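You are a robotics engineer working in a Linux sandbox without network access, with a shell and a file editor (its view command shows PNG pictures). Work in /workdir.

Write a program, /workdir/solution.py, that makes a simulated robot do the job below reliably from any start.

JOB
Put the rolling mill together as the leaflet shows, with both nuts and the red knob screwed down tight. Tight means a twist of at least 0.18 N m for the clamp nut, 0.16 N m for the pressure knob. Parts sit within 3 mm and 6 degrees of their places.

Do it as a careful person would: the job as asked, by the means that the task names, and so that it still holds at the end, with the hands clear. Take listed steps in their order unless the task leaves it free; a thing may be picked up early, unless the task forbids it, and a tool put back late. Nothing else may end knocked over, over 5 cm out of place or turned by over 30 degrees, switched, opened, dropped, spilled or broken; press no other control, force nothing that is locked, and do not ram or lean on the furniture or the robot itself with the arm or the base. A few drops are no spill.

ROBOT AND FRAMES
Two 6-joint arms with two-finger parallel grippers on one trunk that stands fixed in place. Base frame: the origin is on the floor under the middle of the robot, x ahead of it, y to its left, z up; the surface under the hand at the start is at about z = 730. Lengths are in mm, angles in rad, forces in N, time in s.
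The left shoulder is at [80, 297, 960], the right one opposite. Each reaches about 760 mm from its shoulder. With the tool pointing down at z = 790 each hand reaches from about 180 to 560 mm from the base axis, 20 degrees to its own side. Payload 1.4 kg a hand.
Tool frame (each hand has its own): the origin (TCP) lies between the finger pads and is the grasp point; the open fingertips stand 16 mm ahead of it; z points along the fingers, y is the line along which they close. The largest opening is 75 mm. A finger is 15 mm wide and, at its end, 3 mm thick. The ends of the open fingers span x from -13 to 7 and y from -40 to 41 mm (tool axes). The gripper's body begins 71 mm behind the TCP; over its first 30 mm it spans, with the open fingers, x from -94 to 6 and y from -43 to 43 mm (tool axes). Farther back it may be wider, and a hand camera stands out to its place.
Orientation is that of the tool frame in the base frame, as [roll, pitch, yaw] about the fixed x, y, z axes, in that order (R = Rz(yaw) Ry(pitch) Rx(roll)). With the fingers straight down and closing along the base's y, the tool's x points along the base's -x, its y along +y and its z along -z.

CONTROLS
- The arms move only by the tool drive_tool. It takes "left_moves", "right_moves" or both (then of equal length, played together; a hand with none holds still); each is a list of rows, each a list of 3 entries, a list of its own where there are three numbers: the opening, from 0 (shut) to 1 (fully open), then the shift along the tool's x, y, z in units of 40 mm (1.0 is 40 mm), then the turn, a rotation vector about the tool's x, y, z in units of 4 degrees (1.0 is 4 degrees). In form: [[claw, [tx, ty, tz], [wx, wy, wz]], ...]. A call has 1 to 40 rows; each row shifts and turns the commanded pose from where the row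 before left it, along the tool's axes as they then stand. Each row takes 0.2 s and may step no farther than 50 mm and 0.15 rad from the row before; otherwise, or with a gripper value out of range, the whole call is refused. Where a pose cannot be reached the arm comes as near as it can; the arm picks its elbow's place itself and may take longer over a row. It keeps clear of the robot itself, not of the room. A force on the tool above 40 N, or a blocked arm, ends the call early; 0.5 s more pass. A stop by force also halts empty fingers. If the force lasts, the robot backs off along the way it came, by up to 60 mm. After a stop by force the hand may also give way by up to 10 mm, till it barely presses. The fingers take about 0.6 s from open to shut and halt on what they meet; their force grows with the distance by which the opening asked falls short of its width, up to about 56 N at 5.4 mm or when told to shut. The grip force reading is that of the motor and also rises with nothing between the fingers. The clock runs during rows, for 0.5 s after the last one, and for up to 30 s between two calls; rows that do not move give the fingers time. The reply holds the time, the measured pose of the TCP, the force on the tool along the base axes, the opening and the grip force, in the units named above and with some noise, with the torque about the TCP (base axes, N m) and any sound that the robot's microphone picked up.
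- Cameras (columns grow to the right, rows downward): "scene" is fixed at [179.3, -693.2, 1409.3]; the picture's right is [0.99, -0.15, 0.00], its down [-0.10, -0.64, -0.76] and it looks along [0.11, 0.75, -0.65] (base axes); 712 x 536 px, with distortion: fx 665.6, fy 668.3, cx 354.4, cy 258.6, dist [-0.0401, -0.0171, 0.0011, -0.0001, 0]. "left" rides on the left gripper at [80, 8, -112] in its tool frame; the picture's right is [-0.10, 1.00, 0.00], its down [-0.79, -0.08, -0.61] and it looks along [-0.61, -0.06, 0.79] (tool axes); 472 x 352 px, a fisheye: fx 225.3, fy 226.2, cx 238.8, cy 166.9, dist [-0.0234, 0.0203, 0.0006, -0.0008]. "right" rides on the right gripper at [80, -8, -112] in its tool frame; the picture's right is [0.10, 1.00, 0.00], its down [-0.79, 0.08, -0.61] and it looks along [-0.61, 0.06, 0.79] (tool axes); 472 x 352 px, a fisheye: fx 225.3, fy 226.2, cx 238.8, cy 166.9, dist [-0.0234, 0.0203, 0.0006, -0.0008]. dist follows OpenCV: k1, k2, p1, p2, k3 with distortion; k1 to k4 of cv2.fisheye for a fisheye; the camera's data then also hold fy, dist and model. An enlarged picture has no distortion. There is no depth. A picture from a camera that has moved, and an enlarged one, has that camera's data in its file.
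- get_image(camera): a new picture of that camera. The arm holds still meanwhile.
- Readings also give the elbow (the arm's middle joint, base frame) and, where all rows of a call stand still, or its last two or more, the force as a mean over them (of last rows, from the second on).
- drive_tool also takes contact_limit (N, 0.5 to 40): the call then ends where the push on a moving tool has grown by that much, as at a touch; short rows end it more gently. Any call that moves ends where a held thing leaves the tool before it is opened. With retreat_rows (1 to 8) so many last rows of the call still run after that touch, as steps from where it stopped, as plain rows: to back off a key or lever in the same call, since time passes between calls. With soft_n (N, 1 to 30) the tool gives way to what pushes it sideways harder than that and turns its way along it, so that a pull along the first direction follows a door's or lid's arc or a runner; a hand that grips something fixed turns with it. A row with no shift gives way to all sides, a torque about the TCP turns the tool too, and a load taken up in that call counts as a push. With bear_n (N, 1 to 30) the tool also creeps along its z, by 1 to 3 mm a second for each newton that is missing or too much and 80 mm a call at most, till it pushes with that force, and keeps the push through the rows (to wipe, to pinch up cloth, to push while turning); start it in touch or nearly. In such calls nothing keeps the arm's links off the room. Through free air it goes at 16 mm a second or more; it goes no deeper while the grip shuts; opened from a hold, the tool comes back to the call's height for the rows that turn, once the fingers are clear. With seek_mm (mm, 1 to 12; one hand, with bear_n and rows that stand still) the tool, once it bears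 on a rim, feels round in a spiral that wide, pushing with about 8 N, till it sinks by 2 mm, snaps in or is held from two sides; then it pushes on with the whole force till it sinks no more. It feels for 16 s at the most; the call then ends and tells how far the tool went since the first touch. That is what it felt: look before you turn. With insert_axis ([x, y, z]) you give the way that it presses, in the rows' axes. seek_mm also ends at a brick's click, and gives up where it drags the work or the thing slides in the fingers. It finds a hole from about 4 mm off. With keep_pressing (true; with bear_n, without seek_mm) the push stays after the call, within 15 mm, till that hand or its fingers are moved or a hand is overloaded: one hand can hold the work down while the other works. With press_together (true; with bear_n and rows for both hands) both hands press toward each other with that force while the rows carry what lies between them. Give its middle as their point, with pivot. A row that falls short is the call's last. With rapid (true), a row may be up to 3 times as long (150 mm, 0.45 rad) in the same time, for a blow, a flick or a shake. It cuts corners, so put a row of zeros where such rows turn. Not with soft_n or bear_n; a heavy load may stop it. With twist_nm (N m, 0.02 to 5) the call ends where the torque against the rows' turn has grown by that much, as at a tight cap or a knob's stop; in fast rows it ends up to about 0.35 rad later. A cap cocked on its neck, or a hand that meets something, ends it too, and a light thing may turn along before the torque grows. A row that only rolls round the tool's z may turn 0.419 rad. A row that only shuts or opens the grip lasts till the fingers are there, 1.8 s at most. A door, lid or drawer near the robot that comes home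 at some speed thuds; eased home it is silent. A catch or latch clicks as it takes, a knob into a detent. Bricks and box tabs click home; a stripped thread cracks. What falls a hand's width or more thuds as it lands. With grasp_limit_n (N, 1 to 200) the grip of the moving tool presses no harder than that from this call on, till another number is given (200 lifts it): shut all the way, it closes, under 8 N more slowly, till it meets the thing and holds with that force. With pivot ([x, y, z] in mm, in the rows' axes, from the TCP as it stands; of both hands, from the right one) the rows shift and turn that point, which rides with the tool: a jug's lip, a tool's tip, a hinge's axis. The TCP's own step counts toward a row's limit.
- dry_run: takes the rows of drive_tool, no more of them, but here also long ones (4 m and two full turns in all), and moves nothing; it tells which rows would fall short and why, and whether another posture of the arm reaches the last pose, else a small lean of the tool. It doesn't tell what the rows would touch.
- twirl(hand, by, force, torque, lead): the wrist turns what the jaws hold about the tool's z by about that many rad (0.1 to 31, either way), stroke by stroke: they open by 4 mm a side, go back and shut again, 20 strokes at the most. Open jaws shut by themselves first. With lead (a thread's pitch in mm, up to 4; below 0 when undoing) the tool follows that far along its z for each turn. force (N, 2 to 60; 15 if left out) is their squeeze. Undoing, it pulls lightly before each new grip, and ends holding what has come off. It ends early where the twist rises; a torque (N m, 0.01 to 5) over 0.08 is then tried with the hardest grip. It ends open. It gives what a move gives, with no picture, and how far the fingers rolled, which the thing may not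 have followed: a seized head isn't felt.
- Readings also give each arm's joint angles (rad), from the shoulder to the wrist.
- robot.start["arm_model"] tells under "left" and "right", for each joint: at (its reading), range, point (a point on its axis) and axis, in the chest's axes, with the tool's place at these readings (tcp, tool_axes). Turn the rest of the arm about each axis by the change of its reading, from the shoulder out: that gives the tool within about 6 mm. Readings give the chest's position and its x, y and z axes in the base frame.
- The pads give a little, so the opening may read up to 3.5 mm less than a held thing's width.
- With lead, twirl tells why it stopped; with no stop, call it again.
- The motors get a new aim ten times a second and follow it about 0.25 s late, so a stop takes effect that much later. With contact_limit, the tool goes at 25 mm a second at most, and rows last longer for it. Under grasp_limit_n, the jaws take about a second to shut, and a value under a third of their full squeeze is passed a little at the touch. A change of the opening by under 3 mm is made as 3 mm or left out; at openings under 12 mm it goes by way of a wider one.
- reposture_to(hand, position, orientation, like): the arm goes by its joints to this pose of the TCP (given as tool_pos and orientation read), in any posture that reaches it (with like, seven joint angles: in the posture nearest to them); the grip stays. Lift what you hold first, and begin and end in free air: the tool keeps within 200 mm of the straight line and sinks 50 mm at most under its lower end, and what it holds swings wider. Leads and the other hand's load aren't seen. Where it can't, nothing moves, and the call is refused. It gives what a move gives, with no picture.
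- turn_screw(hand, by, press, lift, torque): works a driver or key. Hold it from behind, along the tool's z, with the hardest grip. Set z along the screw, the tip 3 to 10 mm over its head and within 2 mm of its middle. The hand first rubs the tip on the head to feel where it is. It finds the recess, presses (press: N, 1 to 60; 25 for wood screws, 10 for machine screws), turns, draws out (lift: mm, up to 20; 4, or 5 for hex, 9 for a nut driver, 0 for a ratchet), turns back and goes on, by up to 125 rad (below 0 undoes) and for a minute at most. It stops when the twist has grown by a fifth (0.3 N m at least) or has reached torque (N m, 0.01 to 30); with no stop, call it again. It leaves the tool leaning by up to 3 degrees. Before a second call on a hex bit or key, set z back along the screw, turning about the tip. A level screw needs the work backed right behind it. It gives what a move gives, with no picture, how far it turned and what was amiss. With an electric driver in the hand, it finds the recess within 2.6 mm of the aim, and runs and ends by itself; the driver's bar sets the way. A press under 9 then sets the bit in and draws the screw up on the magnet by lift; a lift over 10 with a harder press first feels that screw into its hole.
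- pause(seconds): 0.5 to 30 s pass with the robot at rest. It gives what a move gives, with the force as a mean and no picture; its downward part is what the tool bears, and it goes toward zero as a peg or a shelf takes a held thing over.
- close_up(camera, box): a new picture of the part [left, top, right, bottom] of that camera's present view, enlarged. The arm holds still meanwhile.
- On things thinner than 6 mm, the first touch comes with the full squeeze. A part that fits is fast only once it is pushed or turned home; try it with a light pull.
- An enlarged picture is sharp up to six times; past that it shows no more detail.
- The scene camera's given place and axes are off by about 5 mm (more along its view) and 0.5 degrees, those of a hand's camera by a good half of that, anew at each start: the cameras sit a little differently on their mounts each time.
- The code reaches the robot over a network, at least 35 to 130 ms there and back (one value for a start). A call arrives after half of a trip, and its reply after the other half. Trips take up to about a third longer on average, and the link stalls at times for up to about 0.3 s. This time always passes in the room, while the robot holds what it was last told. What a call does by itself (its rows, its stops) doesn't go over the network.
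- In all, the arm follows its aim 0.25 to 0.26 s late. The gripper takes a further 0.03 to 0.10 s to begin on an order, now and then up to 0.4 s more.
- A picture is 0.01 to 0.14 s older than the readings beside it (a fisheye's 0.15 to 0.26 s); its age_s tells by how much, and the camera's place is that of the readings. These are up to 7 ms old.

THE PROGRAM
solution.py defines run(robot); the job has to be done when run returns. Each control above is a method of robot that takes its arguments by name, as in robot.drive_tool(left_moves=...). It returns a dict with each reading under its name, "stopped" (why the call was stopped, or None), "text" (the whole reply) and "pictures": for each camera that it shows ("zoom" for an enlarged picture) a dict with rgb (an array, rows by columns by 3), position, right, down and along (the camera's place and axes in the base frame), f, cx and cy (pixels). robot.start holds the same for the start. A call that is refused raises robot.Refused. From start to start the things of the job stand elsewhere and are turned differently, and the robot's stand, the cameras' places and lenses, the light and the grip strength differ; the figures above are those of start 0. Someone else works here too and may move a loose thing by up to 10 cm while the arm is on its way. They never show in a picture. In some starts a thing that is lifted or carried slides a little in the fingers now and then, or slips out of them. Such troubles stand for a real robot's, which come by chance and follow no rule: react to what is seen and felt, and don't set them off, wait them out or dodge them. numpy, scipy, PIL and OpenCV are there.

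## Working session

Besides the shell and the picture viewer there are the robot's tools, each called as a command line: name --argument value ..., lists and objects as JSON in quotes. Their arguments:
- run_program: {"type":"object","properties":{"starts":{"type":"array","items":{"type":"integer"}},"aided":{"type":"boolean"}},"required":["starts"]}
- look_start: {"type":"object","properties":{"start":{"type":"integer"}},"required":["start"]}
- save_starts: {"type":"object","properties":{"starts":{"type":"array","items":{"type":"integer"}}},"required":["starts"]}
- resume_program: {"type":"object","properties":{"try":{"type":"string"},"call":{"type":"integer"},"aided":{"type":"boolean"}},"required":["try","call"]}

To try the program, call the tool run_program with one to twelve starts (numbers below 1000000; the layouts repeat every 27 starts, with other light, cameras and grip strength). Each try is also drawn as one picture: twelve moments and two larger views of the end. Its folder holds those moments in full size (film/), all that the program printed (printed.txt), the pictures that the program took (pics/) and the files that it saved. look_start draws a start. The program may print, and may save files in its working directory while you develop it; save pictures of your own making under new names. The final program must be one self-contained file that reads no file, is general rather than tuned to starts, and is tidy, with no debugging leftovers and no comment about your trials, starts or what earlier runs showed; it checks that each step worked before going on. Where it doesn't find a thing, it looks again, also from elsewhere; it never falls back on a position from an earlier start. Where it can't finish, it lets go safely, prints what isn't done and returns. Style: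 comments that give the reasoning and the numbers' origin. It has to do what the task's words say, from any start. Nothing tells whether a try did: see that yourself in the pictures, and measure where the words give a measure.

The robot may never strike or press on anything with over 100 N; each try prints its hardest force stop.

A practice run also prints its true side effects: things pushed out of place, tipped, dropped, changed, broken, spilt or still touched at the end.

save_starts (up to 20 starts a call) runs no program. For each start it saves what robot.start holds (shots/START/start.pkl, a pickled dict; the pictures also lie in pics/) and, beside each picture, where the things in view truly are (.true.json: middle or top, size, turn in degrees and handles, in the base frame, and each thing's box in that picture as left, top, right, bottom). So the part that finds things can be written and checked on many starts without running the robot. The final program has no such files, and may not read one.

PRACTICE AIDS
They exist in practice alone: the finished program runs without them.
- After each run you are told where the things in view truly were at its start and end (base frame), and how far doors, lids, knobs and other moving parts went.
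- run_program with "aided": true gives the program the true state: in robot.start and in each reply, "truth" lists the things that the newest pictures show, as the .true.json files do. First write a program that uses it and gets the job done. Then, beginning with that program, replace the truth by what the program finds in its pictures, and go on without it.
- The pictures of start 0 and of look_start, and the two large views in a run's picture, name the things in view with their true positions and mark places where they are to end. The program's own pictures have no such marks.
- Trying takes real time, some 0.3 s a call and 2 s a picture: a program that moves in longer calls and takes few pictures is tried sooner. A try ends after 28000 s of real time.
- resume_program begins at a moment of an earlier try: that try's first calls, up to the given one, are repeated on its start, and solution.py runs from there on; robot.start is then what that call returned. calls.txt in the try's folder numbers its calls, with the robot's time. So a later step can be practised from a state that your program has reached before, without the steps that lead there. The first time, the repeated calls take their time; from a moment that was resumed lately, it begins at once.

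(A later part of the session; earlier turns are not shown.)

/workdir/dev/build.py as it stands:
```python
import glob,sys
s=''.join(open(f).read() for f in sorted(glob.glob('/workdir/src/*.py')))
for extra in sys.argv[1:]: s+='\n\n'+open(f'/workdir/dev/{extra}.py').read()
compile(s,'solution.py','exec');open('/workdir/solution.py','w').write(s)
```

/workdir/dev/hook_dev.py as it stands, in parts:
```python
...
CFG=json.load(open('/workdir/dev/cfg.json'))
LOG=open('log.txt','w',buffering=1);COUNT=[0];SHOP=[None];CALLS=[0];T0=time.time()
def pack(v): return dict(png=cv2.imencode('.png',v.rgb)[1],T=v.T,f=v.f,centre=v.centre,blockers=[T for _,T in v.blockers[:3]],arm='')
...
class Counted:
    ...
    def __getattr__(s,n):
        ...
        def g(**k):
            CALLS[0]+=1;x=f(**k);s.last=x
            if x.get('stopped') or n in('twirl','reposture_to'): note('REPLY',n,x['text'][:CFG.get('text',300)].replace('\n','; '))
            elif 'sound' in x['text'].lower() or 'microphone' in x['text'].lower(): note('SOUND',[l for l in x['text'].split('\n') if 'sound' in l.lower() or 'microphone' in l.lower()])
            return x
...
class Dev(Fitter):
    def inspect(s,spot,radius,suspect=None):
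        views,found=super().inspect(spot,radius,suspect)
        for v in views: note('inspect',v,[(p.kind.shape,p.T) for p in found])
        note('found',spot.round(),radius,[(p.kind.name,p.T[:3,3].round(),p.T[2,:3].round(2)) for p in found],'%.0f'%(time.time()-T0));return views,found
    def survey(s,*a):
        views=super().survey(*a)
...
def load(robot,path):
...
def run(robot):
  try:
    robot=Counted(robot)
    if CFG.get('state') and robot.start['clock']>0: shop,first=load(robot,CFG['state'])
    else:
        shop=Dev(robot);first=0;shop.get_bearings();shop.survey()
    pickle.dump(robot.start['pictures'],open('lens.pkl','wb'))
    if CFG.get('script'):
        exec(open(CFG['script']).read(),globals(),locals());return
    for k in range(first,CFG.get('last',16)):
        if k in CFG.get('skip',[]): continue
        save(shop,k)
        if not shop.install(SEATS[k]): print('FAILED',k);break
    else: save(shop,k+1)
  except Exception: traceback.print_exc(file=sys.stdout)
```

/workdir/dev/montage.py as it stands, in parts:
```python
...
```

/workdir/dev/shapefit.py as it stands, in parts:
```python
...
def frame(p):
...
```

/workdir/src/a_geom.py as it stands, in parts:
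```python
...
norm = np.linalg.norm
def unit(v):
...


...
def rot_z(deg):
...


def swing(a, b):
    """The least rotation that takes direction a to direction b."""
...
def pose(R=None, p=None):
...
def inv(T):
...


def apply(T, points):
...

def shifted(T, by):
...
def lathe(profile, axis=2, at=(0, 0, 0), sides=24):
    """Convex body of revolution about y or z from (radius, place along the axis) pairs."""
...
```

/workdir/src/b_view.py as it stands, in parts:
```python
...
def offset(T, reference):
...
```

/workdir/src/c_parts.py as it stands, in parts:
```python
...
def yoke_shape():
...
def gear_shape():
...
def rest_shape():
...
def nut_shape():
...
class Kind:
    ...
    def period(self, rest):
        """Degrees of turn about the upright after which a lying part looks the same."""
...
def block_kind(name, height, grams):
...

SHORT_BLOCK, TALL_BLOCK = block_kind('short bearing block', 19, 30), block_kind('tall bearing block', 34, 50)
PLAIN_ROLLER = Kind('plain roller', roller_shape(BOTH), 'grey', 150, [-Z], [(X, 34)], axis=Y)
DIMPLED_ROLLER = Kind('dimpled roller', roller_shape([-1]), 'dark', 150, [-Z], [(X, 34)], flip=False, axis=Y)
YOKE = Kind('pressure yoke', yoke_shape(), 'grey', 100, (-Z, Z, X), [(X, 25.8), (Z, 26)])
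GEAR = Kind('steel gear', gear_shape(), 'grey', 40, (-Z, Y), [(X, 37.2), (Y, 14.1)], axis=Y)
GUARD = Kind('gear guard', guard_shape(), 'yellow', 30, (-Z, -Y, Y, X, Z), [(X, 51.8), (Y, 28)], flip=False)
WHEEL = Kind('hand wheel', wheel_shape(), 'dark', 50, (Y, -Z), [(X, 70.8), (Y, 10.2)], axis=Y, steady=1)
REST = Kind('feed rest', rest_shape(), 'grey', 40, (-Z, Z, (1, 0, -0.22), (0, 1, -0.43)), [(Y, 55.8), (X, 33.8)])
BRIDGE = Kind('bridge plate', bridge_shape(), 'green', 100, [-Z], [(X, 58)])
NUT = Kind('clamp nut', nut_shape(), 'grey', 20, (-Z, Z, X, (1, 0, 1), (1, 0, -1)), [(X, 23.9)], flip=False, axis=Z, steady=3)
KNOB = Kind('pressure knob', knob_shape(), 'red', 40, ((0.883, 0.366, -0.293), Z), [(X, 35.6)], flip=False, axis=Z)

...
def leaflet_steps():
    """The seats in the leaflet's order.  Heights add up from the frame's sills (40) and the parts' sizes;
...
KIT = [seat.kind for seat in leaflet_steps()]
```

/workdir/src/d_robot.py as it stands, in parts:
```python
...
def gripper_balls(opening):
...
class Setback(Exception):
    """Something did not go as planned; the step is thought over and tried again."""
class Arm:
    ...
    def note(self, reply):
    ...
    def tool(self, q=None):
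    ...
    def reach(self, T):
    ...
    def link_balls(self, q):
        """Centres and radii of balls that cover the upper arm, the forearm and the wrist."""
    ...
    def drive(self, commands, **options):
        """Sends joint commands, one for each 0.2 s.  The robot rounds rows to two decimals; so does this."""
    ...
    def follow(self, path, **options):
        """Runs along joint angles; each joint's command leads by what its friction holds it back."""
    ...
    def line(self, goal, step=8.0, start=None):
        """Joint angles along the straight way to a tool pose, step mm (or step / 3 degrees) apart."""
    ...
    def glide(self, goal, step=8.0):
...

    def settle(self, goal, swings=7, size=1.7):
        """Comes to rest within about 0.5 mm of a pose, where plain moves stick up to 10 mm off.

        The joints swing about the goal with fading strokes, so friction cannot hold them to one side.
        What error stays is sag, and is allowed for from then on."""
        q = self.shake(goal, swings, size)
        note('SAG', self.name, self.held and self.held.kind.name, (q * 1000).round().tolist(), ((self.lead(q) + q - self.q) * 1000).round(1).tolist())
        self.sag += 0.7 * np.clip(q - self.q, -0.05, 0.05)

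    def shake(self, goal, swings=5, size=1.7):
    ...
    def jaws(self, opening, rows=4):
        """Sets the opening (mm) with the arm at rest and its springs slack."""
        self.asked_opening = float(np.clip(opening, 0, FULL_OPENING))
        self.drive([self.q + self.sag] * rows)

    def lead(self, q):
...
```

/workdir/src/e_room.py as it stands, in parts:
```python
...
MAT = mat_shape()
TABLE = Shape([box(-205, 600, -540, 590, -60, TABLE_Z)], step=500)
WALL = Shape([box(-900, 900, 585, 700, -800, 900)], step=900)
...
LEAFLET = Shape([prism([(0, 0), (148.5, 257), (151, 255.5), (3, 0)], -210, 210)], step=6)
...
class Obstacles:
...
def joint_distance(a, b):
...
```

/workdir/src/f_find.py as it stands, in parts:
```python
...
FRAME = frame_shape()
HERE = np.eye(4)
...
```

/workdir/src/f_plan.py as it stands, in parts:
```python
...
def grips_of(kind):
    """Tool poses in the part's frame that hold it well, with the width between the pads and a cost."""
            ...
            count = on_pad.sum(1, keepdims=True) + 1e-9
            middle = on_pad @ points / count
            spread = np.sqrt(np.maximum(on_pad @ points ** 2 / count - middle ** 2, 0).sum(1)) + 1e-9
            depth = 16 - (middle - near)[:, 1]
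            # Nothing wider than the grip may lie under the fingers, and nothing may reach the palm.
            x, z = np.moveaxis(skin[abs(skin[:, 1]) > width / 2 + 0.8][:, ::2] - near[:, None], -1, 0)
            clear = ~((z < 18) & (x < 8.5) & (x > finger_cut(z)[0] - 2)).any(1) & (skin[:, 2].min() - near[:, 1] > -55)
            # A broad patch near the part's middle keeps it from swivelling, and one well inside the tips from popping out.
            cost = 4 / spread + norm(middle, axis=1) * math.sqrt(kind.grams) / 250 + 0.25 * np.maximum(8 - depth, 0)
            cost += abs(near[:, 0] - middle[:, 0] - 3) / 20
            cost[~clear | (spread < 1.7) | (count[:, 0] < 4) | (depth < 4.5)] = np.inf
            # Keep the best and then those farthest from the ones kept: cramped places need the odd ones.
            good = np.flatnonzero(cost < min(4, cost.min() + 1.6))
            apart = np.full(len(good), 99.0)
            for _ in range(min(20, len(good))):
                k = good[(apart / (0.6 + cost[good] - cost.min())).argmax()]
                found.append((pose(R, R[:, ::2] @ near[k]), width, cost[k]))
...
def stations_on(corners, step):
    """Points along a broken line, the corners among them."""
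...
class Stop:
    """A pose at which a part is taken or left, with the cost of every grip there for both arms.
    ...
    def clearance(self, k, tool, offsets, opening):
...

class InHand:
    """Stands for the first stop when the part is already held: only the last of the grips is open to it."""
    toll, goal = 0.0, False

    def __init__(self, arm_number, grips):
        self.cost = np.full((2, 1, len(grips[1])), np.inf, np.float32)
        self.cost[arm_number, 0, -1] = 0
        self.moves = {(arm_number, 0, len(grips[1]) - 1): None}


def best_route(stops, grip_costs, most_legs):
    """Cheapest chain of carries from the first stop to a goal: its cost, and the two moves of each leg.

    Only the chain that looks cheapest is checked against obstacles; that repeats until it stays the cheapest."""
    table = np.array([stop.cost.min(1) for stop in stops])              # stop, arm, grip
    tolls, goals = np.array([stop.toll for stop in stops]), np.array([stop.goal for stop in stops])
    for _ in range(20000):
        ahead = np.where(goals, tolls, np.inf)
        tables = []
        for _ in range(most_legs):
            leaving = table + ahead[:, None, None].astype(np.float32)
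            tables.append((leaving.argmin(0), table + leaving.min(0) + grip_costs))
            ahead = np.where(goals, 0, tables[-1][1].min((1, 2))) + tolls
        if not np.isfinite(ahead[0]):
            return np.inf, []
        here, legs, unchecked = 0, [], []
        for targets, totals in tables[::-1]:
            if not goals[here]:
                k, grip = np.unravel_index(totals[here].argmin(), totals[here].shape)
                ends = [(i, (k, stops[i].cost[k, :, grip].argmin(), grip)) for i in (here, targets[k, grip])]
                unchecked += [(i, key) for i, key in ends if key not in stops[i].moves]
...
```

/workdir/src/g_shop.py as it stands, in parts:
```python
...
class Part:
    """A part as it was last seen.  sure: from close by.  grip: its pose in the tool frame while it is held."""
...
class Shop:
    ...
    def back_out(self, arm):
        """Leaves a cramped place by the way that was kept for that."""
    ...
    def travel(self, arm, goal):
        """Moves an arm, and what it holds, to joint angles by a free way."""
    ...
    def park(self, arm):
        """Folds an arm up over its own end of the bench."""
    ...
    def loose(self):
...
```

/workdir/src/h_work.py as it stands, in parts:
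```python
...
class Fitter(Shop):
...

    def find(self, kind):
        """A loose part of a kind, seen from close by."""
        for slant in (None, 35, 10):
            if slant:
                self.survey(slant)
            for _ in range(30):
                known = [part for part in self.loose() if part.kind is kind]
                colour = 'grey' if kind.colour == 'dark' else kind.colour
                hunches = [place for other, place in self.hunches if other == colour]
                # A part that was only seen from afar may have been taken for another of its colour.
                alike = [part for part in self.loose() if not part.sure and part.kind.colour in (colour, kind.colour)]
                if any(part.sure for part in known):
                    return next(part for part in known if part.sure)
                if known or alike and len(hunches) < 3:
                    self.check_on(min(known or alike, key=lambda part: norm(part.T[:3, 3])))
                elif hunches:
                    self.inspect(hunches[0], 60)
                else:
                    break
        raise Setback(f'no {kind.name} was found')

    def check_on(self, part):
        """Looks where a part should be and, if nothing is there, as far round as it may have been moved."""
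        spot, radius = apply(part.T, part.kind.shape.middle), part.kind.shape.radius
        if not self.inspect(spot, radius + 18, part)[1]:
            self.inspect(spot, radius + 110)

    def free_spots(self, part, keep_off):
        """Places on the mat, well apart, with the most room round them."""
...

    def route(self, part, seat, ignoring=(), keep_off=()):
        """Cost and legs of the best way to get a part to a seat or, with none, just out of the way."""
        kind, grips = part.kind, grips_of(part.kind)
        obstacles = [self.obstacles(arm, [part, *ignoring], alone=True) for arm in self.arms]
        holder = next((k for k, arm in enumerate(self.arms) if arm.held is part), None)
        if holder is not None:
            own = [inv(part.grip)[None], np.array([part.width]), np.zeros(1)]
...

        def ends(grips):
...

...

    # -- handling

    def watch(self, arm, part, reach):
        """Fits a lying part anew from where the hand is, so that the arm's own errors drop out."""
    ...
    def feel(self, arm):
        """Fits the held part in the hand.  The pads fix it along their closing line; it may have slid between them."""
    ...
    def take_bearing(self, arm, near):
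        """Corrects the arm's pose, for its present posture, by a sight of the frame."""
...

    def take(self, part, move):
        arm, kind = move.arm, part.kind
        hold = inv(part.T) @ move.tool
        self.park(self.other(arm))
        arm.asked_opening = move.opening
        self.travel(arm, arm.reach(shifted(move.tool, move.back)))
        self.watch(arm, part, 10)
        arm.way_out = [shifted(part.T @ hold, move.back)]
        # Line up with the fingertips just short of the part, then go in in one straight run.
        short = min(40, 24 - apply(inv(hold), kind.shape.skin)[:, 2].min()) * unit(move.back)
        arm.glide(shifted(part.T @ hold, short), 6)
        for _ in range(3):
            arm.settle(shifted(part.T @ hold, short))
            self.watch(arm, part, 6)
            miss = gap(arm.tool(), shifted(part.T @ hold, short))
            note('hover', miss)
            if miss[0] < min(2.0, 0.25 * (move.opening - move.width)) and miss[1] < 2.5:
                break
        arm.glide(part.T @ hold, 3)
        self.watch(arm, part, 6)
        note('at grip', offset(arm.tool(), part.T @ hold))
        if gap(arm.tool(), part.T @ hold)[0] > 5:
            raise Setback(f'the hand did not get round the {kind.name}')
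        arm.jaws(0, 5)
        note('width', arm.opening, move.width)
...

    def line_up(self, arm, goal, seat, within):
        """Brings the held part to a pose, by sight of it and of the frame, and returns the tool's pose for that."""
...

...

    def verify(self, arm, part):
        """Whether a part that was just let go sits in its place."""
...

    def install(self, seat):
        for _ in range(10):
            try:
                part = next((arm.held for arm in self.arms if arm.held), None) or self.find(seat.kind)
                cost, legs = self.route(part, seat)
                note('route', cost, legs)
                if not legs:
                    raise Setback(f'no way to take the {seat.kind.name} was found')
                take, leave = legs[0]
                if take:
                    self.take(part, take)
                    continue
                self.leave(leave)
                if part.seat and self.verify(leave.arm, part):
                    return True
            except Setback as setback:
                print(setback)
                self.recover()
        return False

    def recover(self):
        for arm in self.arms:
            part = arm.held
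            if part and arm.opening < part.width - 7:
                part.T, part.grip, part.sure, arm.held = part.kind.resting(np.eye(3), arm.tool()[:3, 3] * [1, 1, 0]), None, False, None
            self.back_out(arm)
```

```bash
cd /workdir && python - <<'E'
p='src/c_parts.py';s=open(p).read()
for a,b in [("19, 30), block_kind('tall bearing block', 34, 50)","19, 125), block_kind('tall bearing block', 34, 210)"),("'grey', 150,","'grey', 560,"),("'dark', 150,","'dark', 570,"),("yoke_shape(), 'grey', 100","yoke_shape(), 'grey', 480"),
 ("gear_shape(), 'grey', 40","gear_shape(), 'grey', 100"),("'yellow', 30, (-Z, -Y","'yellow', 60, (-Z, -Y"),("'dark', 50,","'dark', 150,"),("rest_shape(), 'grey', 40","rest_shape(), 'grey', 130"),("'green', 100","'green', 480"),("nut_shape(), 'grey', 20","nut_shape(), 'grey', 40"),("'red', 40","'red', 60")]:
    assert a in s,a; s=s.replace(a,b)
open(p,'w').write(s)
p='src/f_plan.py';s=open(p).read()
s=s.replace("norm(middle, axis=1) * math.sqrt(kind.grams) / 250","norm(middle, axis=1) * math.sqrt(kind.grams) / 400")
s=s.replace('''            leaving = table + ahead[:, None, None].astype(np.float32)
''','''            leaving = table + ahead[:, None, None].astype(np.float32)
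            leaving[0] = np.inf
''')
open(p,'w').write(s)
E
cat > dev/st.py <<'E'
import sys
sys.path.insert(0,'/workdir/dev')
from lib import *
import types
def tell(m): return 'hand' if m is None else '%s tilt%.0f z%s x%s w%.0f+%.0f s%d @%s'%(m.arm.name[0],np.degrees(np.arccos(-m.tool[2,2])),np.round(m.tool[:3,2],1),np.round(m.tool[:3,0],1),m.width,m.opening-m.width,m.slide,m.tool[:3,3].round())
def state(run,k):
    S=pickle.load(open(f'/workdir/runs/{run}/state{k}.pkl','rb'));start=pickle.load(open('/workdir/shots/0/start.pkl','rb'))
    shop=Fitter(types.SimpleNamespace(start=start));seats=leaflet_steps()
    for a,d in zip(shop.arms,S['arms']): a.__dict__.update(d);a.base=a.usual_base
    shop.scenery=[(TABLE,HERE),(MAT,HERE),(WALL,HERE),(FRAME,HERE),(LEAFLET,S['leaflet'])];shop.hunches=S['hunches'];K={k.name:k for k in KIT}
    for n,T,sure,k in S['parts']:
        p=Part(K[n],T,sure);shop.parts.append(p)
        if k is not None: p.seat=seats[k];seats[k].part=p
    return shop,seats
E
cat > dev/t.py <<'E'
from st import *
shop,seats=state('017_start21',7)
for p in shop.loose(): print(p.kind.name,p.T[:3,3].round(),p.T[:3,1].round(2),p.sure)
for p in shop.loose():
  if p.kind is GEAR:
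    for ign in ([],[q for q in shop.loose() if q is not p]):
        t=time.time();c,l=shop.route(p,seats[7],ign);print(c,time.time()-t,[tell(a)+' > '+tell(b) for a,b in l])
E
cd dev && OMP_NUM_THREADS=1 python t.py
```

```text
hand wheel [-133.  302.    9.] [-0.05  0.01 -1.  ] False
gear guard [  44. -122.   49.] [-0.1  1.  -0. ] False
feed rest [-147.   20.   32.] [-0.04  1.    0.  ] False
pressure knob [  92. -225.   14.] [ 0.22  0.96 -0.19] False
steel gear [ 174. -139.   11.] [-0.47  0.88  0.01] False
clamp nut [-116. -379.   -2.] [-0.01  0.99  0.16] False
clamp nut [ 216. -363.   -0.] [ 0.1   0.99 -0.  ] False
bridge plate [ -37. -248.   12.] [ 0.    1.   -0.01] True
steel gear [-173. -210.    7.] [-1.   -0.02 -0.  ] True
inf 1.793785810470581 []
12.438313079231479 10.872434854507446 ['r tilt32 z[ 0.5  0.3 -0.8] x[-0.7 -0.4 -0.5] w14+22 s0 @[ 172. -140.   20.] > r tilt15 z[ 0.3  0.  -1. ] x[-1.   0.  -0.3] w14+22 s0 @[ -29. -140.   28.]', 'r tilt45 z[ 0.   0.7 -0.7] x[-0.  -0.7 -0.7] w37+22 s0 @[ -30. -153.   19.] > r tilt45 z[ 0.   0.7 -0.7] x[-0.  -0.7 -0.7] w37+16 s0 @[ -0. -77.  52.]']
inf 2.81289005279541 []
7.990155601389326 1.8995089530944824 ['l tilt15 z[-0.3  0.  -1. ] x[-1.  -0.   0.3] w37+22 s0 @[-168. -210.   15.] > l tilt21 z[ 0.3  0.3 -0.9] x[-0.1  1.   0.2] w37+16 s0 @[ -2. -70.  60.]']
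```

```bash
cd /workdir && python - <<'E'
p='src/d_robot.py';s=open(p).read()
s=s.replace("def settle(self, goal, swings=7, size=1.7):","def settle(self, goal, swings=6, size=1.7):")
s=s.replace("self.sag += 0.7 * np.clip(q - self.q, -0.05, 0.05)","self.sag = self.sag + (0.7 if joint_distance(q, self.q) > 5 else 0.3) * np.clip(q - self.q, -0.03, 0.03)")
s=s.replace("within about 0.5 mm of a pose","within about 1 mm of a pose")
s=s.replace('''        self.drive([self.q + self.sag] * rows)
''','''        self.sag = np.zeros(6)
        self.drive([self.q] * rows)
''')
open(p,'w').write(s)

p='src/h_work.py';s=open(p).read()
a=s.index("    def find(self, kind):");b=s.index("    def check_on(self, part):")
s=s[:a]+'''    def find(self, seat):
        """A loose part for a seat, seen from close by."""
        kind = seat.kind
        for slant in (None, 35, 10):
            if slant:
                self.survey(slant)
            for _ in range(30):
                known = [part for part in self.loose() if part.kind is kind]
                colour = 'grey' if kind.colour == 'dark' else kind.colour
                hunches = [place for other, place in self.hunches if other == colour]
                # A part that was only seen from afar may have been taken for another of its colour.
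                alike = [part for part in self.loose() if not part.sure and part.kind.colour in (colour, kind.colour)]
                if any(part.sure for part in known):
                    return next(part for part in known if part.sure)
                if len(known) > 1:
                    self.check_on(min(known, key=lambda part: (self.route(part, seat, direct=True)[0], norm(part.T[:3, 3]))))
                elif known or alike and len(hunches) < 3:
                    self.check_on((known or alike)[0])
                elif hunches:
                    self.inspect(hunches[0], 60)
                else:
                    break
        raise Setback(f'no {kind.name} was found')

'''+s[b:]
a=s.index("    def route(self, part, seat");b=s.index("    # -- handling")
s=s[:a]+'''    def route(self, part, seat, ignoring=(), keep_off=(), direct=False, via=None):
        """Cost and legs of the best way to get a part to a seat or, with none, just out of the way.

        direct allows no layover; via names the one stop that a held part is to be taken to."""
        kind, grips = part.kind, grips_of(part.kind)
        obstacles = [self.obstacles(arm, [part, *ignoring], alone=True) for arm in self.arms]
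        holder = next((k for k, arm in enumerate(self.arms) if arm.held is part), None)
        own = grips if holder is None else [inv(part.grip)[None], np.array([part.width]), np.zeros(1)]

        def stop(T, grips, **role):
            return Stop(kind, T, self.arms, obstacles, grips, **role)

        def ends(grips):
            first = stop(part.T, grips) if holder is None else InHand(holder, grips)
            return first, [stop(seat.T, grips, seat=seat, goal=True)] if seat else []

        if via:
            return best_route([InHand(holder, own), stop(via.T, own, seat=via.seat, goal=True)], own[2], 1)
        first, last = ends(own)
        cost, legs = best_route([first, *last], own[2], 1)
        if cost > 14 and not direct:
            if holder is not None:
                grips = [np.concatenate(pair) for pair in zip(grips, own)]
                first, last = ends(grips)
            layovers = [stop(shifted(pose(rot_z(yaw)) @ rest, spot), grips, toll=5 + k, goal=not seat)
                        for spot in self.free_spots(part, keep_off) for k, rest in enumerate(kind.rests[:kind.steady])
                        for yaw in range(0, kind.period(rest), 30)]
            cost, legs = best_route([first, *layovers, *last], grips[2], 4)
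        return cost, legs

    def in_the_way(self, part, points, radii=0.0, margin=4.0):
        """The other loose parts that come within a margin of some balls, the nearest first."""
        gaps = {other: Obstacles([(other.kind.shape, other.T)]).clearance(points, radii)
                for other in self.loose() if other is not part}
        return sorted((other for other in gaps if gaps[other] < margin), key=gaps.get)

    def plan(self, part, seat, keep_off, depth=0):
        """The next leg on a part's way, as (part, take, leave): its own, or that of a part that must make room."""
        skin = part.kind.shape.skin
        swept = [apply(seat.T, skin) + by for by in stations_on([np.zeros(3), *seat.way], 8)] if seat else []
        blockers = self.in_the_way(part, np.vstack(swept)) if seat else []
        if part.grip is None:
            blockers += self.in_the_way(part, apply(part.T, skin) + 12 * Z, margin=-1.5)
        legs = [] if blockers else self.route(part, seat, keep_off=keep_off)[1]
        if legs:
            return part, *legs[0]
        if part.grip is not None and seat:
            return self.plan(part, None, keep_off + swept, depth)
        if not blockers:
            for move in sum(self.route(part, seat, self.loose(), keep_off)[1], []):
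                if move and (move.stop.seat or move.stop.T is part.T):
                    centres, radii = swept_by(move)
                    blockers += self.in_the_way(part, centres, radii)
                    swept.append(centres[centres[:, 2] - radii < 125])
        for blocker in blockers if depth < 2 and part.grip is None else ():
            with contextlib.suppress(Setback):
                return self.plan(blocker, None, keep_off + swept, depth + 1)
        raise Setback(f'no way to take the {part.kind.name} was found')

'''+s[b:]
a=s.index("    def take(self, part, move):");b=s.index("        arm.jaws(0, 5)")
s=s[:a]+'''    def take(self, part, move):
        arm, kind = move.arm, part.kind
        hold = inv(part.T) @ move.tool
        self.park(self.other(arm))
        arm.asked_opening = move.opening
        self.travel(arm, arm.reach(shifted(move.tool, move.back)))
        self.watch(arm, part, 10)
        arm.way_out = [shifted(part.T @ hold, move.back)]
        # Stop with the fingertips just short of the part and see that they will pass it.
        short = min(40, 24 - apply(inv(hold), kind.shape.skin)[:, 2].min()) * unit(move.back)
        for by, within in ((short, np.array([4, 0.25 * (move.opening - move.width), 8])), (np.zeros(3), np.array([1.6, 2.5, 1.6]))):
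            arm.glide(shifted(part.T @ hold, by), 5)
            for attempt in range(3):
                self.watch(arm, part, 6)
                miss = abs(apply(inv(arm.tool()), (part.T @ hold)[:3, 3] + by))
                note('near', miss)
                if (miss < within * (1 + attempt / 3)).all() or attempt == 2:
                    break
                arm.settle(shifted(part.T @ hold, by), 5)
        if norm(miss) > 5:
            raise Setback(f'the hand did not get round the {kind.name}')
'''+s[b:]
a=s.index("    def line_up(self");b=s.index("    def verify(self")
s=s[:a]+'''    def locate(self, arm, seat):
        """The held part's pose, by sight of it and, at a seat, of the frame."""
        self.feel(arm)
        if seat:
            self.take_bearing(arm, seat.T[:3, 3])
        return arm.tool() @ arm.held.grip

    def line_up(self, arm, goal, way, seat):
        """Brings the held part onto the line that runs along a way through a pose."""
        for attempt in range(4):
            arm.settle(goal @ inv(arm.held.grip))
            miss = offset(self.locate(arm, seat), goal)
            note('lined up', miss, arm.sag * 1000)
            if not seat or norm(np.cross(miss[:3], way)) < 1.0 + 0.2 * attempt and norm(miss[3:]) < 0.025:
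                break

    def advance(self, arm, goal, way):
        """Moves the held part along a way to a pose; False where something stops it short.

        The arm is a spring of about 0.5 N/mm, so aiming 8 mm on pushes with some 4 N."""
        grip = inv(arm.held.grip)
        length = (goal - arm.tool() @ arm.held.grip)[:3, 3] @ way
        for done in [*np.arange(17, length - 8, 35), length]:
            target = shifted(goal, (done - length) * way) @ grip
            arm.follow(arm.line(target, 2.5 if done <= 25 else 4))
            for push in (4, 8, None):
                behind = (target - arm.tool())[:3, 3] @ way
                note('advance', done, offset(arm.tool(), target))
                if behind < (2.5 if done == length else 5):
                    break
                if push is None:
                    return False
                arm.shake(shifted(target, push * way), 3)
        return True

    def leave(self, move):
        arm, stop, part = move.arm, move.stop, move.arm.held
        place = move.tool @ part.grip
        poses = [shifted(place, corner) for corner in stop.way[::-1] if not move.slide or corner[2] > move.slide + 5]
        poses.append(shifted(place, move.slide * Z))
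        self.travel(arm, arm.reach(poses[0] @ inv(part.grip)))
        arm.way_out = [arm.tool()]
        if stop.seat:
            self.locate(arm, stop.seat)
        arm.glide(poses[1] @ inv(part.grip), 6)
        for hover, goal in zip(poses[1:], poses[2:]):
            way = unit((goal - hover)[:3, 3])
            arm.way_out.insert(0, hover @ inv(part.grip))
            # If it will not go in where it seems to be lined up, the sight may be a little off: try round about.
            for aside in ((0, 0), (0, 0), (1, 1), (-1, -1), (1, -1), (-1, 1)):
                aside = swing(Z, way)[:, :2] @ aside
                self.line_up(arm, shifted(hover, aside), way, stop.seat)
                if self.advance(arm, shifted(goal, aside), way) or not stop.seat:
                    break
                note('jam', offset(self.locate(arm, stop.seat), goal))
                arm.glide(hover @ inv(part.grip), 4)
            else:
                raise Setback(f'the {part.kind.name} does not go in')
        if stop.seat:
            note('end', offset(self.locate(arm, stop.seat), place))
        self.let_go(arm, move)
        part.T, part.seat, part.sure = place, stop.seat, False
        self.back_out(arm)

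    def let_go(self, arm, move):
        part = arm.held
        part.T, part.grip, arm.held = arm.tool() @ part.grip, None, None
        if not move.slide:
            arm.jaws(0, 2)                          # with the springs slack, what is under it takes its weight
        arm.jaws(move.opening)
        arm.way_out = [shifted(arm.tool(), move.back)]

'''+s[b:]
a=s.index("    def install(self");b=s.index("    def recover(self")
s=s[:a]+'''    def install(self, seat):
        setbacks = 0
        for _ in range(24):
            try:
                part = next((arm.held for arm in self.arms if arm.held), None) or self.find(seat)
                part, take, leave = self.plan(part, seat if part.kind is seat.kind else None, [])
                note('route', part.kind.name, [(take, leave)])
                if take and not part.sure:
                    self.check_on(part)
                    continue
                if take:
                    self.take(part, take)
                    legs = self.route(part, None, via=leave.stop)[1]
                    if not legs:
                        continue
                    leave = legs[0][1]
                self.leave(leave)
                if not part.seat:
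                    self.watch(leave.arm, part, 8)
                    part.sure = True
                elif self.verify(leave.arm, part):
                    return True
            except Setback as setback:
                print(setback)
                note('SETBACK', setback)
                self.recover()
                setbacks += 1
                if setbacks == 8:
                    break
        return False

'''+s[b:]
open(p,'w').write(s)

p='src/f_plan.py';s=open(p).read()
s=s.replace('''class InHand:''','''def swept_by(move):
    """Centres and radii of balls that cover the hand and the arm on their ways to and from a stop."""
    arm, end = move.arm, move.slide * Z
    centres, radii = gripper_balls(move.opening)
    tools = [shifted(move.tool, by) for by in stations_on([end + move.back, end, *move.stop.way], 10)]
    balls = [(apply(T, centres), radii) for T in tools] + [arm.link_balls(arm.reach(T)) for T in tools]
    return [np.concatenate(column) for column in zip(*balls)]


class InHand:''')
open(p,'w').write(s)

p='dev/hook_dev.py';s=open(p).read()
s=s.replace("CALLS[0]+=1;x=f(**k);s.last=x","CALLS[0]+=1;t=time.time();x=f(**k);s.last=x;WALL_T[n]=WALL_T.get(n,0)+time.time()-t\n            if 'clock' in x: CLOCK[0]=x['clock']")
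s=s.replace("LOG=open(","WALL_T={};CLOCK=[0];LOG=open(")
s=s.replace("'%.0f'%(time.time()-T0))\ndef load","'real %.0f cpu %.0f sim %.0f'%(time.time()-T0,time.process_time(),CLOCK[0]),{n:round(v) for n,v in WALL_T.items()})\ndef load")
s=s.replace("""    if CFG.get('state') and robot.start['clock']>0: shop,first=load(robot,CFG['state'])""","""    if robot.start['clock']>0:
        import glob
        def off(f):
            A=pickle.load(open(f,'rb'))['arms'];return sum(norm(a['reading'][:3,3]-robot.start[a['name']+'_tool_pos']) for a in A)
        f=min(sorted(glob.glob('/workdir/runs/*_start'+os.getcwd().split('start')[-1]+'/state*.pkl')) or glob.glob('/workdir/runs/*/state*.pkl'),key=off);note('resumed',f,off(f));shop,first=load(robot,f)""")
open(p,'w').write(s)
E
cat > dev/t.py <<'E'
from st import *
shop,seats=state('017_start21',7)
for p in shop.loose():
  if p.kind is GEAR:
        t=time.time();q,a,b=shop.plan(p,seats[7],[]);print(q.kind.name,time.time()-t,tell(a)+' > '+tell(b))
E
cd dev && OMP_NUM_THREADS=1 python t.py; cd ..; python dev/build.py hook_dev
```

```text
gear guard 15.554809093475342 r tilt30 z[-0.   0.5 -0.9] x[ 0.1 -0.9 -0.5] w52+22 s0 @[  44. -118.   51.] > r tilt30 z[-0.   0.5 -0.9] x[ 0.  -0.9 -0.5] w52+22 s0 @[-130. -127.   53.]
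gear guard 14.898343086242676 r tilt30 z[-0.   0.5 -0.9] x[ 0.1 -0.9 -0.5] w52+22 s0 @[  44. -118.   51.] > r tilt30 z[-0.   0.5 -0.9] x[ 0.  -0.9 -0.5] w52+22 s0 @[-130. -127.   53.]
```

```bash
cd /workdir && python - <<'E'
p='src/h_work.py';s=open(p).read()
s=s.replace('''            layovers = [stop(shifted''','''            # What is put aside stays well away from the mill, where hands will need the room.
            keep_off = [*keep_off] if seat else [*keep_off, lathe([(60, 0), (130, 0)], at=(0, -20, 0))]
            layovers = [stop(shifted''')
open(p,'w').write(s)
E
python dev/build.py hook_dev
```

```text
(no output)
```

resume_program --try "017_start21" --call 581 --aided true

```text
start 21: the program ran to its end; ended at 2457 s after 560 calls; force stops 0; side effects: mill gear1 is still touched; picture: runs/018_start21/film.png
truly, at the start (base frame, mm): short bearing block middle [435.0, 378.0, 748.0], turned 98.0 degrees; short bearing block middle [392.0, -77.0, 748.0], turned -2.0 degrees; tall bearing block middle [526.0, 121.0, 756.0], turned -121.0 degrees; tall bearing block middle [466.0, 293.0, 756.0], turned -9.0 degrees; plain roller middle [552.0, 465.0, 747.0], turned -11.0 degrees; dimpled roller middle [316.0, 216.0, 756.0], turned 22.0 degrees; pressure yoke middle [289.0, -163.0, 752.0], turned -90.0 degrees; bridge plate middle [366.0, -163.0, 752.0], turned -90.0 degrees; steel gear middle [230.0, -124.0, 747.0], turned 1.0 degrees; steel gear middle [577.0, -51.0, 747.0], turned -63.0 degrees; gear guard middle [444.0, -38.0, 789.0], turned -84.0 degrees; hand wheel middle [269.0, 385.0, 749.0], turned 6.0 degrees; feed rest middle [255.0, 103.0, 770.0], turned -88.0 degrees; clamp nut middle [615.0, -277.0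, 737.0], turned 50.0 degrees; clamp nut middle [287.0, -295.0, 737.0], turned 68.0 degrees; pressure knob middle [496.0, -142.0, 752.0], turned 46.0 degrees
truly, at the end (base frame, mm): short bearing block middle [401.0, 131.0, 788.0], turned 90.0 degrees; short bearing block middle [402.0, 42.0, 788.0], turned -90.0 degrees; tall bearing block middle [401.0, 42.0, 815.0], turned -90.0 degrees; tall bearing block middle [401.0, 131.0, 815.0], turned -90.0 degrees; plain roller middle [401.0, 86.0, 791.0], turned -90.0 degrees; dimpled roller middle [401.0, 76.0, 825.0], turned -90.0 degrees; pressure yoke middle [401.0, 87.0, 845.0], turned -90.0 degrees; bridge plate middle [366.0, -162.0, 752.0], turned -90.0 degrees; steel gear middle [402.0, 21.0, 790.0], turned 90.0 degrees; steel gear middle [401.0, -19.0, 867.0], turned -89.0 degrees; gear guard middle [438.0, 374.0, 789.0], turned 1.0 degrees; hand wheel middle [269.0, 386.0, 749.0], turned 14.0 degrees; feed rest middle [255.0, 104.0, 770.0], turned -88.0 degrees; clamp nut middle [615.0, -277.0, 737.0], turned 50.0 degrees; clamp nut middle [287.0, -295.0, 737.0], turned 68.0 degrees; pressure knob middle [496.0, -141.0, 752.0], turned 46.0 degrees
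the steel gear cannot be made out in the hand
the steel gear cannot be made out in the hand
the steel gear does not go in
the steel gear cannot be made out in the hand
the steel gear cannot be made out in the hand
the steel gear cannot be made out in the hand
the steel gear cannot be made out in the hand
the steel gear cannot be made out in the hand
FAILED 8
```

```bash
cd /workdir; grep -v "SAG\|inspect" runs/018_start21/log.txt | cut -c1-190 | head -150
```

```text
c0 resumed /workdir/runs/017_start21/state7.pkl 2.74
c0 STEP 7 steel gear real 1273 cpu 2 sim 0 {}
c0 route gear guard l tilt15 x[-0.1  1.  -0.3] w52+22 s0 @[  43. -115.   59.] > l tilt15 x[-1.   0.  -0.3] w52+22 s0 @[ 33. 290.  61.]
c5 found [  44. -122.   49.] 76.63 [('gear guard', array([  44., -122.,   49.]), array([-0.,  0.,  1.])), ('clamp nut', array([  50., -171.,    6.]), array([-1. , -0. , -0.1]))] 1292
c5 route gear guard l tilt15 x[-0.1  1.  -0.3] w52+22 s0 @[  43. -115.   59.] > l tilt15 x[-1.   0.  -0.3] w52+22 s0 @[ 33. 290.  61.]
c8 watch #3 0.83 676.31 [-2.8 -2.6  0.7 -0.1 -0.  -0.3]
c10 watch #4 0.85 641.94 [-2.3  0.3 -3.1  0.3  0.2 -0. ]
c10 near [ 8.   5.  11.7]
c12 watch #5 0.82 667.07 [ 3.1 -0.3  3.1 -0.2 -0.  -0.1]
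c12 near [3.  0.3 3.6]
c14 watch #6 0.84 739.99 [-0.7 -2.  -1.  -0.  -0.  -0.3]
c14 near [2.9 2.4 6.9]
c16 watch #7 0.81 750.89 [ 0.   1.5  1.9  0.  -0.   0. ]
c16 near [5.3 1.2 1.6]
c18 watch #8 0.84 753.92 [ 0.6  1.4  0.3 -0.1 -0.   0.2]
c18 near [2.4 1.1 0. ]
c19 width 51.20 51.80
c22 feel #9 0.79 754.31 [-0.5 -0.2 -0.2 -0.6 -0.  -0.4]
c26 feel #10 0.83 753.65 [ 0.4  0.3 -0.3  0.2 -0.2  0.6]
c26 lined up [-1.2  0.  -2.1 -0.   0.1 -0.6] [ 0.3 -1.4 -0.6  0.9 -0.5 -0.6]
c27 advance 5.94 [-1.7  0.2  0.1  0.1  0.3  0.2]
c31 watch #11 0.85 680.66 [-2.8  1.5  3.6  0.6  0.2  0.8]
c31 route steel gear l tilt15 x[-1.  -0.   0.3] w37+22 s0 @[-168. -210.   15.] > l tilt21 x[-0.1  1.   0.2] w37+16 s0 @[ -2. -70.  60.]
c33 watch #12 0.82 521.73 [-4.4  3.   1.1  0.5  0.9  0.1]
c35 watch #13 0.80 514.16 [-0.3 -4.6  4.  -0.7 -0.2 -0.1]
c35 near [ 0.3  7.9 11.9]
c37 watch #14 0.81 520.96 [ 2.4  4.6 -1.2  0.2  0.1  0.1]
c37 near [1.7 5.5 4.6]
c39 watch #15 0.80 522.93 [-1.8 -0.6 -2.3  0.2  0.1 -0.1]
c39 near [0.7 4.  1. ]
c41 watch #16 0.81 522.42 [ 1.5 -0.2  2.2  0.1 -0.   0. ]
c41 near [1.4 2.1 3.7]
c43 watch #17 0.81 522.43 [ 1.3  0.7  0.   0.1 -0.   0.2]
c43 near [0.9 0.4 1.6]
c44 width 32.80 37.20
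c47 feel #18 0.79 470.89 [-0.2  0.2 -0.7  0.3 -0.  -0.1]
c47 route steel gear hand > l tilt15 x[-0.8 -0.5  0.3] w37+22 s0 @[-77. 132.  25.]
c52 feel #19 0.84 470.90 [ 0.2 -0.1  0.6  0.2  0.1  0.1]
c52 lined up [-0.2 -0.  -0.7 -0.1  0.   0. ] [-0.3 -0.1 -0.1 18.8 12.6 21.4]
c53 advance 7.29 [-2.6  0.5 -1.   0.   0.9  0.1]
c57 watch #20 0.88 518.56 [-0.7  2.4  3.6  1.1  1.   0.3]
c57 route steel gear r tilt45 x[-0.6 -0.4 -0.7] w37+22 s0 @[-92. 126.  22.] > r tilt45 x[-0.  -0.7 -0.7] w37+16 s0 @[ -0. -77.  52.]
c60 watch #21 0.88 468.30 [-1.1 -1.2 -3.   1.4  0.2 -0.1]
c62 watch #22 0.87 435.72 [-0.9 -2.2 -2.4  0.8  0.7  0. ]
c62 near [8.8 1.7 3.8]
c64 watch #23 0.86 428.05 [-0.2  0.9  2.1  1.   0.6  0. ]
c64 near [6.1 0.  1.6]
c66 watch #24 0.86 416.53 [ 0.6 -0.4 -0.4  0.9  0.7 -0.1]
c66 near [2.4 1.3 2.2]
c68 watch #25 0.87 348.78 [ 1.3 -1.6 -3.6  1.   0.4 -0.1]
c68 near [0.7 1.1 4. ]
c70 watch #26 0.86 344.19 [ 0.1  0.6  3.8  1.2  0.2 -0. ]
c70 near [1.  1.8 0.7]
c71 width 32.60 37.20
c74 feel #27 0.87 298.92 [ 0.5 -0.  -0.3 -0.2  0.2  0.9]
c77 feel #28 0.87 298.93 [-0.1  0.   0.  -0.5  0.1  0.6]
c78 bearing #29 0.70 922.27 [-2.1 -0.5 -1.7 -0.1  0.3  0.1]
c81 feel #30 0.83 298.93 [ 0.2  0.3  0.3 -0.5 -0.1  0.6]
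c82 bearing #31 0.58 725.85 [-0.3  1.  -0.1  0.3 -0.2  0.1]
c82 lined up [-0.3 -0.9 -1.  -0.3  0.3 -0.1] [ -0.2  -0.9   0.3 -30.6  21.  -21.1]
c84 feel #32 0.85 298.91 [-0.1 -0.4 -0.1 -0.4  0.1  0.6]
c85 bearing #33 0.56 729.45 [0.7 0.2 0.1 0.1 0.  0. ]
c85 lined up [-0.5 -0.9 -1.2 -0.3  0.1 -0.1] [ 0.5 -2.1  0.3 -0.5 -0.3 -1.1]
c87 feel #34 0.85 300.80 [ 0.2 -0.  -0.  -0.6 -0.   0.5]
c88 bearing #35 0.56 732.07 [ 0.4 -0.3 -0.   0.1  0.  -0. ]
c88 lined up [-0.9 -0.8 -1.1 -0.3  0.1 -0. ] [ 0.7 -2.3 -0.2 -1.   0.6 -1.3]
c90 feel #36 0.84 298.96 [-0.2  0.1  0.1 -0.6 -0.1  0.4]
c91 bearing #37 0.58 739.67 [ 0.1 -0.3  0.1 -0.1 -0.  -0.1]
c91 lined up [-0.4  0.3 -1.3  0.1  0.2  0.2] [ 0.4 -3.1  0.2 -1.6  1.2 -0.8]
c92 advance 17.00 [-0.7  0.2  0.6  0.2  0.2  0. ]
c93 advance 28.70 [-1.2  0.4  0.9  0.1  0.1  0.1]
c94 feel #38 0.86 298.83 [ 0.2  0.2  0.1 -0.7  0.2  0.5]
c95 bearing #39 0.66 889.26 [-2.   1.1  0.2 -0.3  0.4  0.1]
c95 end [ 0.1 -1.   0.2  0.3 -0.3  0. ]
c99 bearing #40 0.70 1078.15 [ 0.4 -3.2 -0.4  0.  -0.1 -0.1]
c100 verify #41 0.88 387.31 [ 1.3 -0.3  0.4 -0.1 -5.6 -0.2]
c100 STEP 8 steel gear real 1511 cpu 32 sim 1591 {'drive_tool': 186, 'close_up': 21}
c104 found [ 174. -139.   11.] 37.91 [('steel gear', array([ 177., -137.,    8.]), array([ 0., -0.,  1.]))] 1520
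c104 route steel gear r tilt31 x[-0.8 -0.4 -0.5] w14+22 s0 @[ 175. -138.   17.] > r tilt0 x[-0.9  0.5 -0. ] w14+22 s0 @[-107. -142.   28.]
c106 watch #44 0.91 398.45 [-0.2  3.  -0.5  0.3  0.   0.4]
c108 watch #45 0.89 435.71 [-1.1  2.  -0.1  0.   0.1  0.3]
c108 near [3.3 2.2 2.3]
c110 watch #46 0.89 426.99 [-3.4  0.6  0.4  0.   0.1  0.1]
c110 near [0.8 2.1 0.9]
c111 width 13.80 14.10
c114 feel #47 0.95 394.95 [-1.1  0.1 -1.9  0.  -0.1  0.4]
c118 feel #48 0.92 392.72 [ 0.1 -0.2  0.6 -0.1 -0.2 -0. ]
c118 lined up [-2.5 -1.3 -2.1 -0.2  0.2 -0. ] [-0.6 -0.5 -1.6 -0.   0.3  0.8]
c119 advance 5.90 [-0.  -0.3  0.8  0.  -0.1  0.1]
c123 watch #49 0.89 492.50 [ 6.5 -4.5 -0.2 -1.7 -2.   0.3]
c123 route steel gear l tilt0 x[ 0.5  0.9 -0. ] w37+22 s0 @[-105. -147.   24.] > l tilt15 x[0. 1. 0.] w37+16 s0 @[ -2. -68.  92.]
c126 watch #50 0.84 554.59 [ 1.5  0.3 -0.6 -1.1 -2.9 -0.6]
c128 watch #51 0.83 548.61 [ 1.8  3.1 -2.5 -0.9 -2.9  0.4]
c128 near [1.7 1.8 1.4]
c130 watch #52 0.80 524.85 [-0.5 -1.5 -0.3 -1.8 -2.4  0.2]
c130 near [1.4 1.6 0.3]
c131 width 32.80 37.20
c134 feel #53 0.82 482.68 [-0.7  0.5 -3.2 -3.2 -0.  -0.4]
c136 feel #54 0.84 482.86 [-0.2  0.3 -0.1 -3.2 -0.1 -0. ]
c137 bearing #55 0.73 835.57 [ 2.2 -0.3  2.6 -0.2 -0.6  0.2]
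c140 feel #56 0.78 482.88 [-0.1 -0.5  0.5 -3.2 -0.  -0.1]
c141 bearing #57 0.66 691.07 [-2.2  0.8 -1.3  0.2  0.3 -0.1]
c141 lined up [-0.3  3.8 -5.1  0.6  0.6  0.3] [-2.5 -8.1 -2.9 -4.2  0.8 -0.4]
c143 feel #58 0.82 482.88 [ 0.4  0.3 -0.4 -3.2  0.1  0.1]
c144 bearing #59 0.64 725.19 [-0.6 -0.9  0.2 -0.   0.  -0.2]
c144 lined up [ 1.   1.1 -2.1  0.2  0.2  0.1] [ -2.5 -10.1  -2.1  -4.1   1.2  -0.7]
c146 feel #60 0.83 482.83 [-0.1 -0.1  0.  -3.2  0.   0. ]
c147 bearing #61 0.66 721.63 [ 0.   0.2 -0.  -0.   0.   0. ]
c147 lined up [-1.  -1.7 -1.  -0.1 -0.1 -0.1] [ -1.5 -10.   -3.5  -2.    1.2  -1.2]
c149 feel #62 0.83 482.87 [ 0.1 -0.   0.1 -3.2 -0.  -0.1]
c150 bearing #63 0.66 727.06 [ 0.4  0.4  0.1  0.  -0.   0.1]
c150 lined up [-1.6 -1.1 -0.7  0.   0.  -0.2] [ -0.6 -10.2  -3.8  -1.8   1.   -1.3]
c151 advance 17.00 [ 0.7 -0.3  0.2 -0.  -0.3 -0.3]
c152 advance 30.06 [ 0.5 -0.8  0.2 -0.3 -0.3  0.1]
c153 feel #64 0.29 481.06 [-0.1 -0.4  0.2 -3.1  1.2  0.6]
c153 SETBACK the steel gear cannot be made out in the hand
c155 route steel gear hand > l tilt15 x[0. 1. 0.] w37+16 s0 @[ -1. -67.  89.]
c157 feel #65 0.86 482.88 [-0.2 -0.1 -0.  -3.2  0.1 -0. ]
c158 bearing #66 0.78 797.66 [-1.3  0.1  1.   0.2 -0.1 -0.2]
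c161 feel #67 0.85 482.89 [-0.1  0.1  0.1 -3.3 -0.  -0.1]
c162 bearing #68 0.68 707.39 [ 1.6  0.6  0.3 -0.1 -0.2  0.3]
c162 lined up [-1.  -2.4  3.7 -0.4 -0.2 -0.3] [-0.3 -7.7 -3.2 -1.9  0.7 -1.4]
c164 feel #69 0.85 482.88 [-0.  -0.3 -0.1 -3.3  0.   0.1]
c165 bearing #70 0.67 692.76 [-0.6 -0.1  0.   0.1  0.  -0. ]
c165 lined up [ 1.2 -2.6  5.  -0.6 -0.4 -0.2] [ 0.2 -5.4 -1.2 -2.5  1.2 -1.6]
c167 feel #71 0.83 482.84 [ 0.3  0.2  0.1 -3.3  0.  -0.1]
c168 bearing #72 0.67 708.93 [ 0.4  0.5 -0.1  0.  -0.1  0.1]
c168 lined up [ 1.6 -1.9  4.1 -0.5 -0.5 -0.1] [ 0.3 -3.1 -0.6 -1.5  0.7 -0.9]
c170 feel #73 0.84 482.87 [-0.  -0.1  0.1 -3.4  0.1 -0.1]
c171 bearing #74 0.68 706.48 [-0.5 -0.6 -0.  -0.   0.  -0.1]
c171 lined up [ 1.5 -1.2  4.2 -0.4 -0.3  0.1] [ 0.4 -0.8  0.7 -2.1  1.1 -0.5]
c172 advance 17.00 [ 0.1 -8.  -2.8 -1.4 -0.4 -0.4]
c173 advance 17.00 [-1.  -6.7 -3.5 -1.7 -0.2 -0.6]
c174 advance 17.00 [ 0.6 -6.3 -4.6 -2.5 -0.4 -0.6]
c175 feel #75 0.65 485.42 [-0.4 -0.1 -0.2 -3.4 -0.5 -0. ]
c176 bearing #76 0.70 699.81 [0.5 2.2 0.7 0.2 0.  0.2]
c176 jam [ -0.3 -21.9  -4.8  -3.2  -0.4  -1. ]
c179 feel #77 0.82 482.82 [ 0.3  0.   0.2 -3.3  0.6  0. ]
c180 bearing #78 0.65 700.61 [-1.  -2.7 -0.7 -0.2 -0.  -0.2]
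c180 lined up [ 0.2  3.5 -0.4  0.8  0.2  0.4] [ 0.5 -0.1 -1.3 -1.6  1.4 -1.2]
c181 advance 17.00 [ -1.3 -10.5  -5.   -1.8   0.2  -0.7]
c182 advance 17.00 [ -0.2 -10.5  -5.5  -2.3  -0.   -0.9]
c183 advance 17.00 [  0.3 -10.2  -4.2  -3.2  -0.6  -1. ]
c184 feel #79 0.64 484.76 [-0.  -0.   0.1 -3.4 -0.  -0.2]
c185 bearing #80 0.68 656.76 [0.9 3.1 0.4 0.2 0.  0.3]
c185 jam [ -0.9 -21.8  -4.6  -3.4  -0.6  -1.1]
c188 feel #81 0.83 482.81 [-0.2  0.2  0.2 -3.3 -0.   0.1]
c189 bearing #82 0.65 707.62 [-0.6 -2.7 -0.5 -0.1 -0.1 -0.2]
c189 lined up [ 0.6  1.3 -1.   0.2  0.1 -0.1] [ 1.2 -1.1 -0.9 -1.2  1.5 -1.2]
c191 feel #83 0.83 482.83 [ 0.3 -0.1 -0.4 -3.3  0.  -0.1]
```

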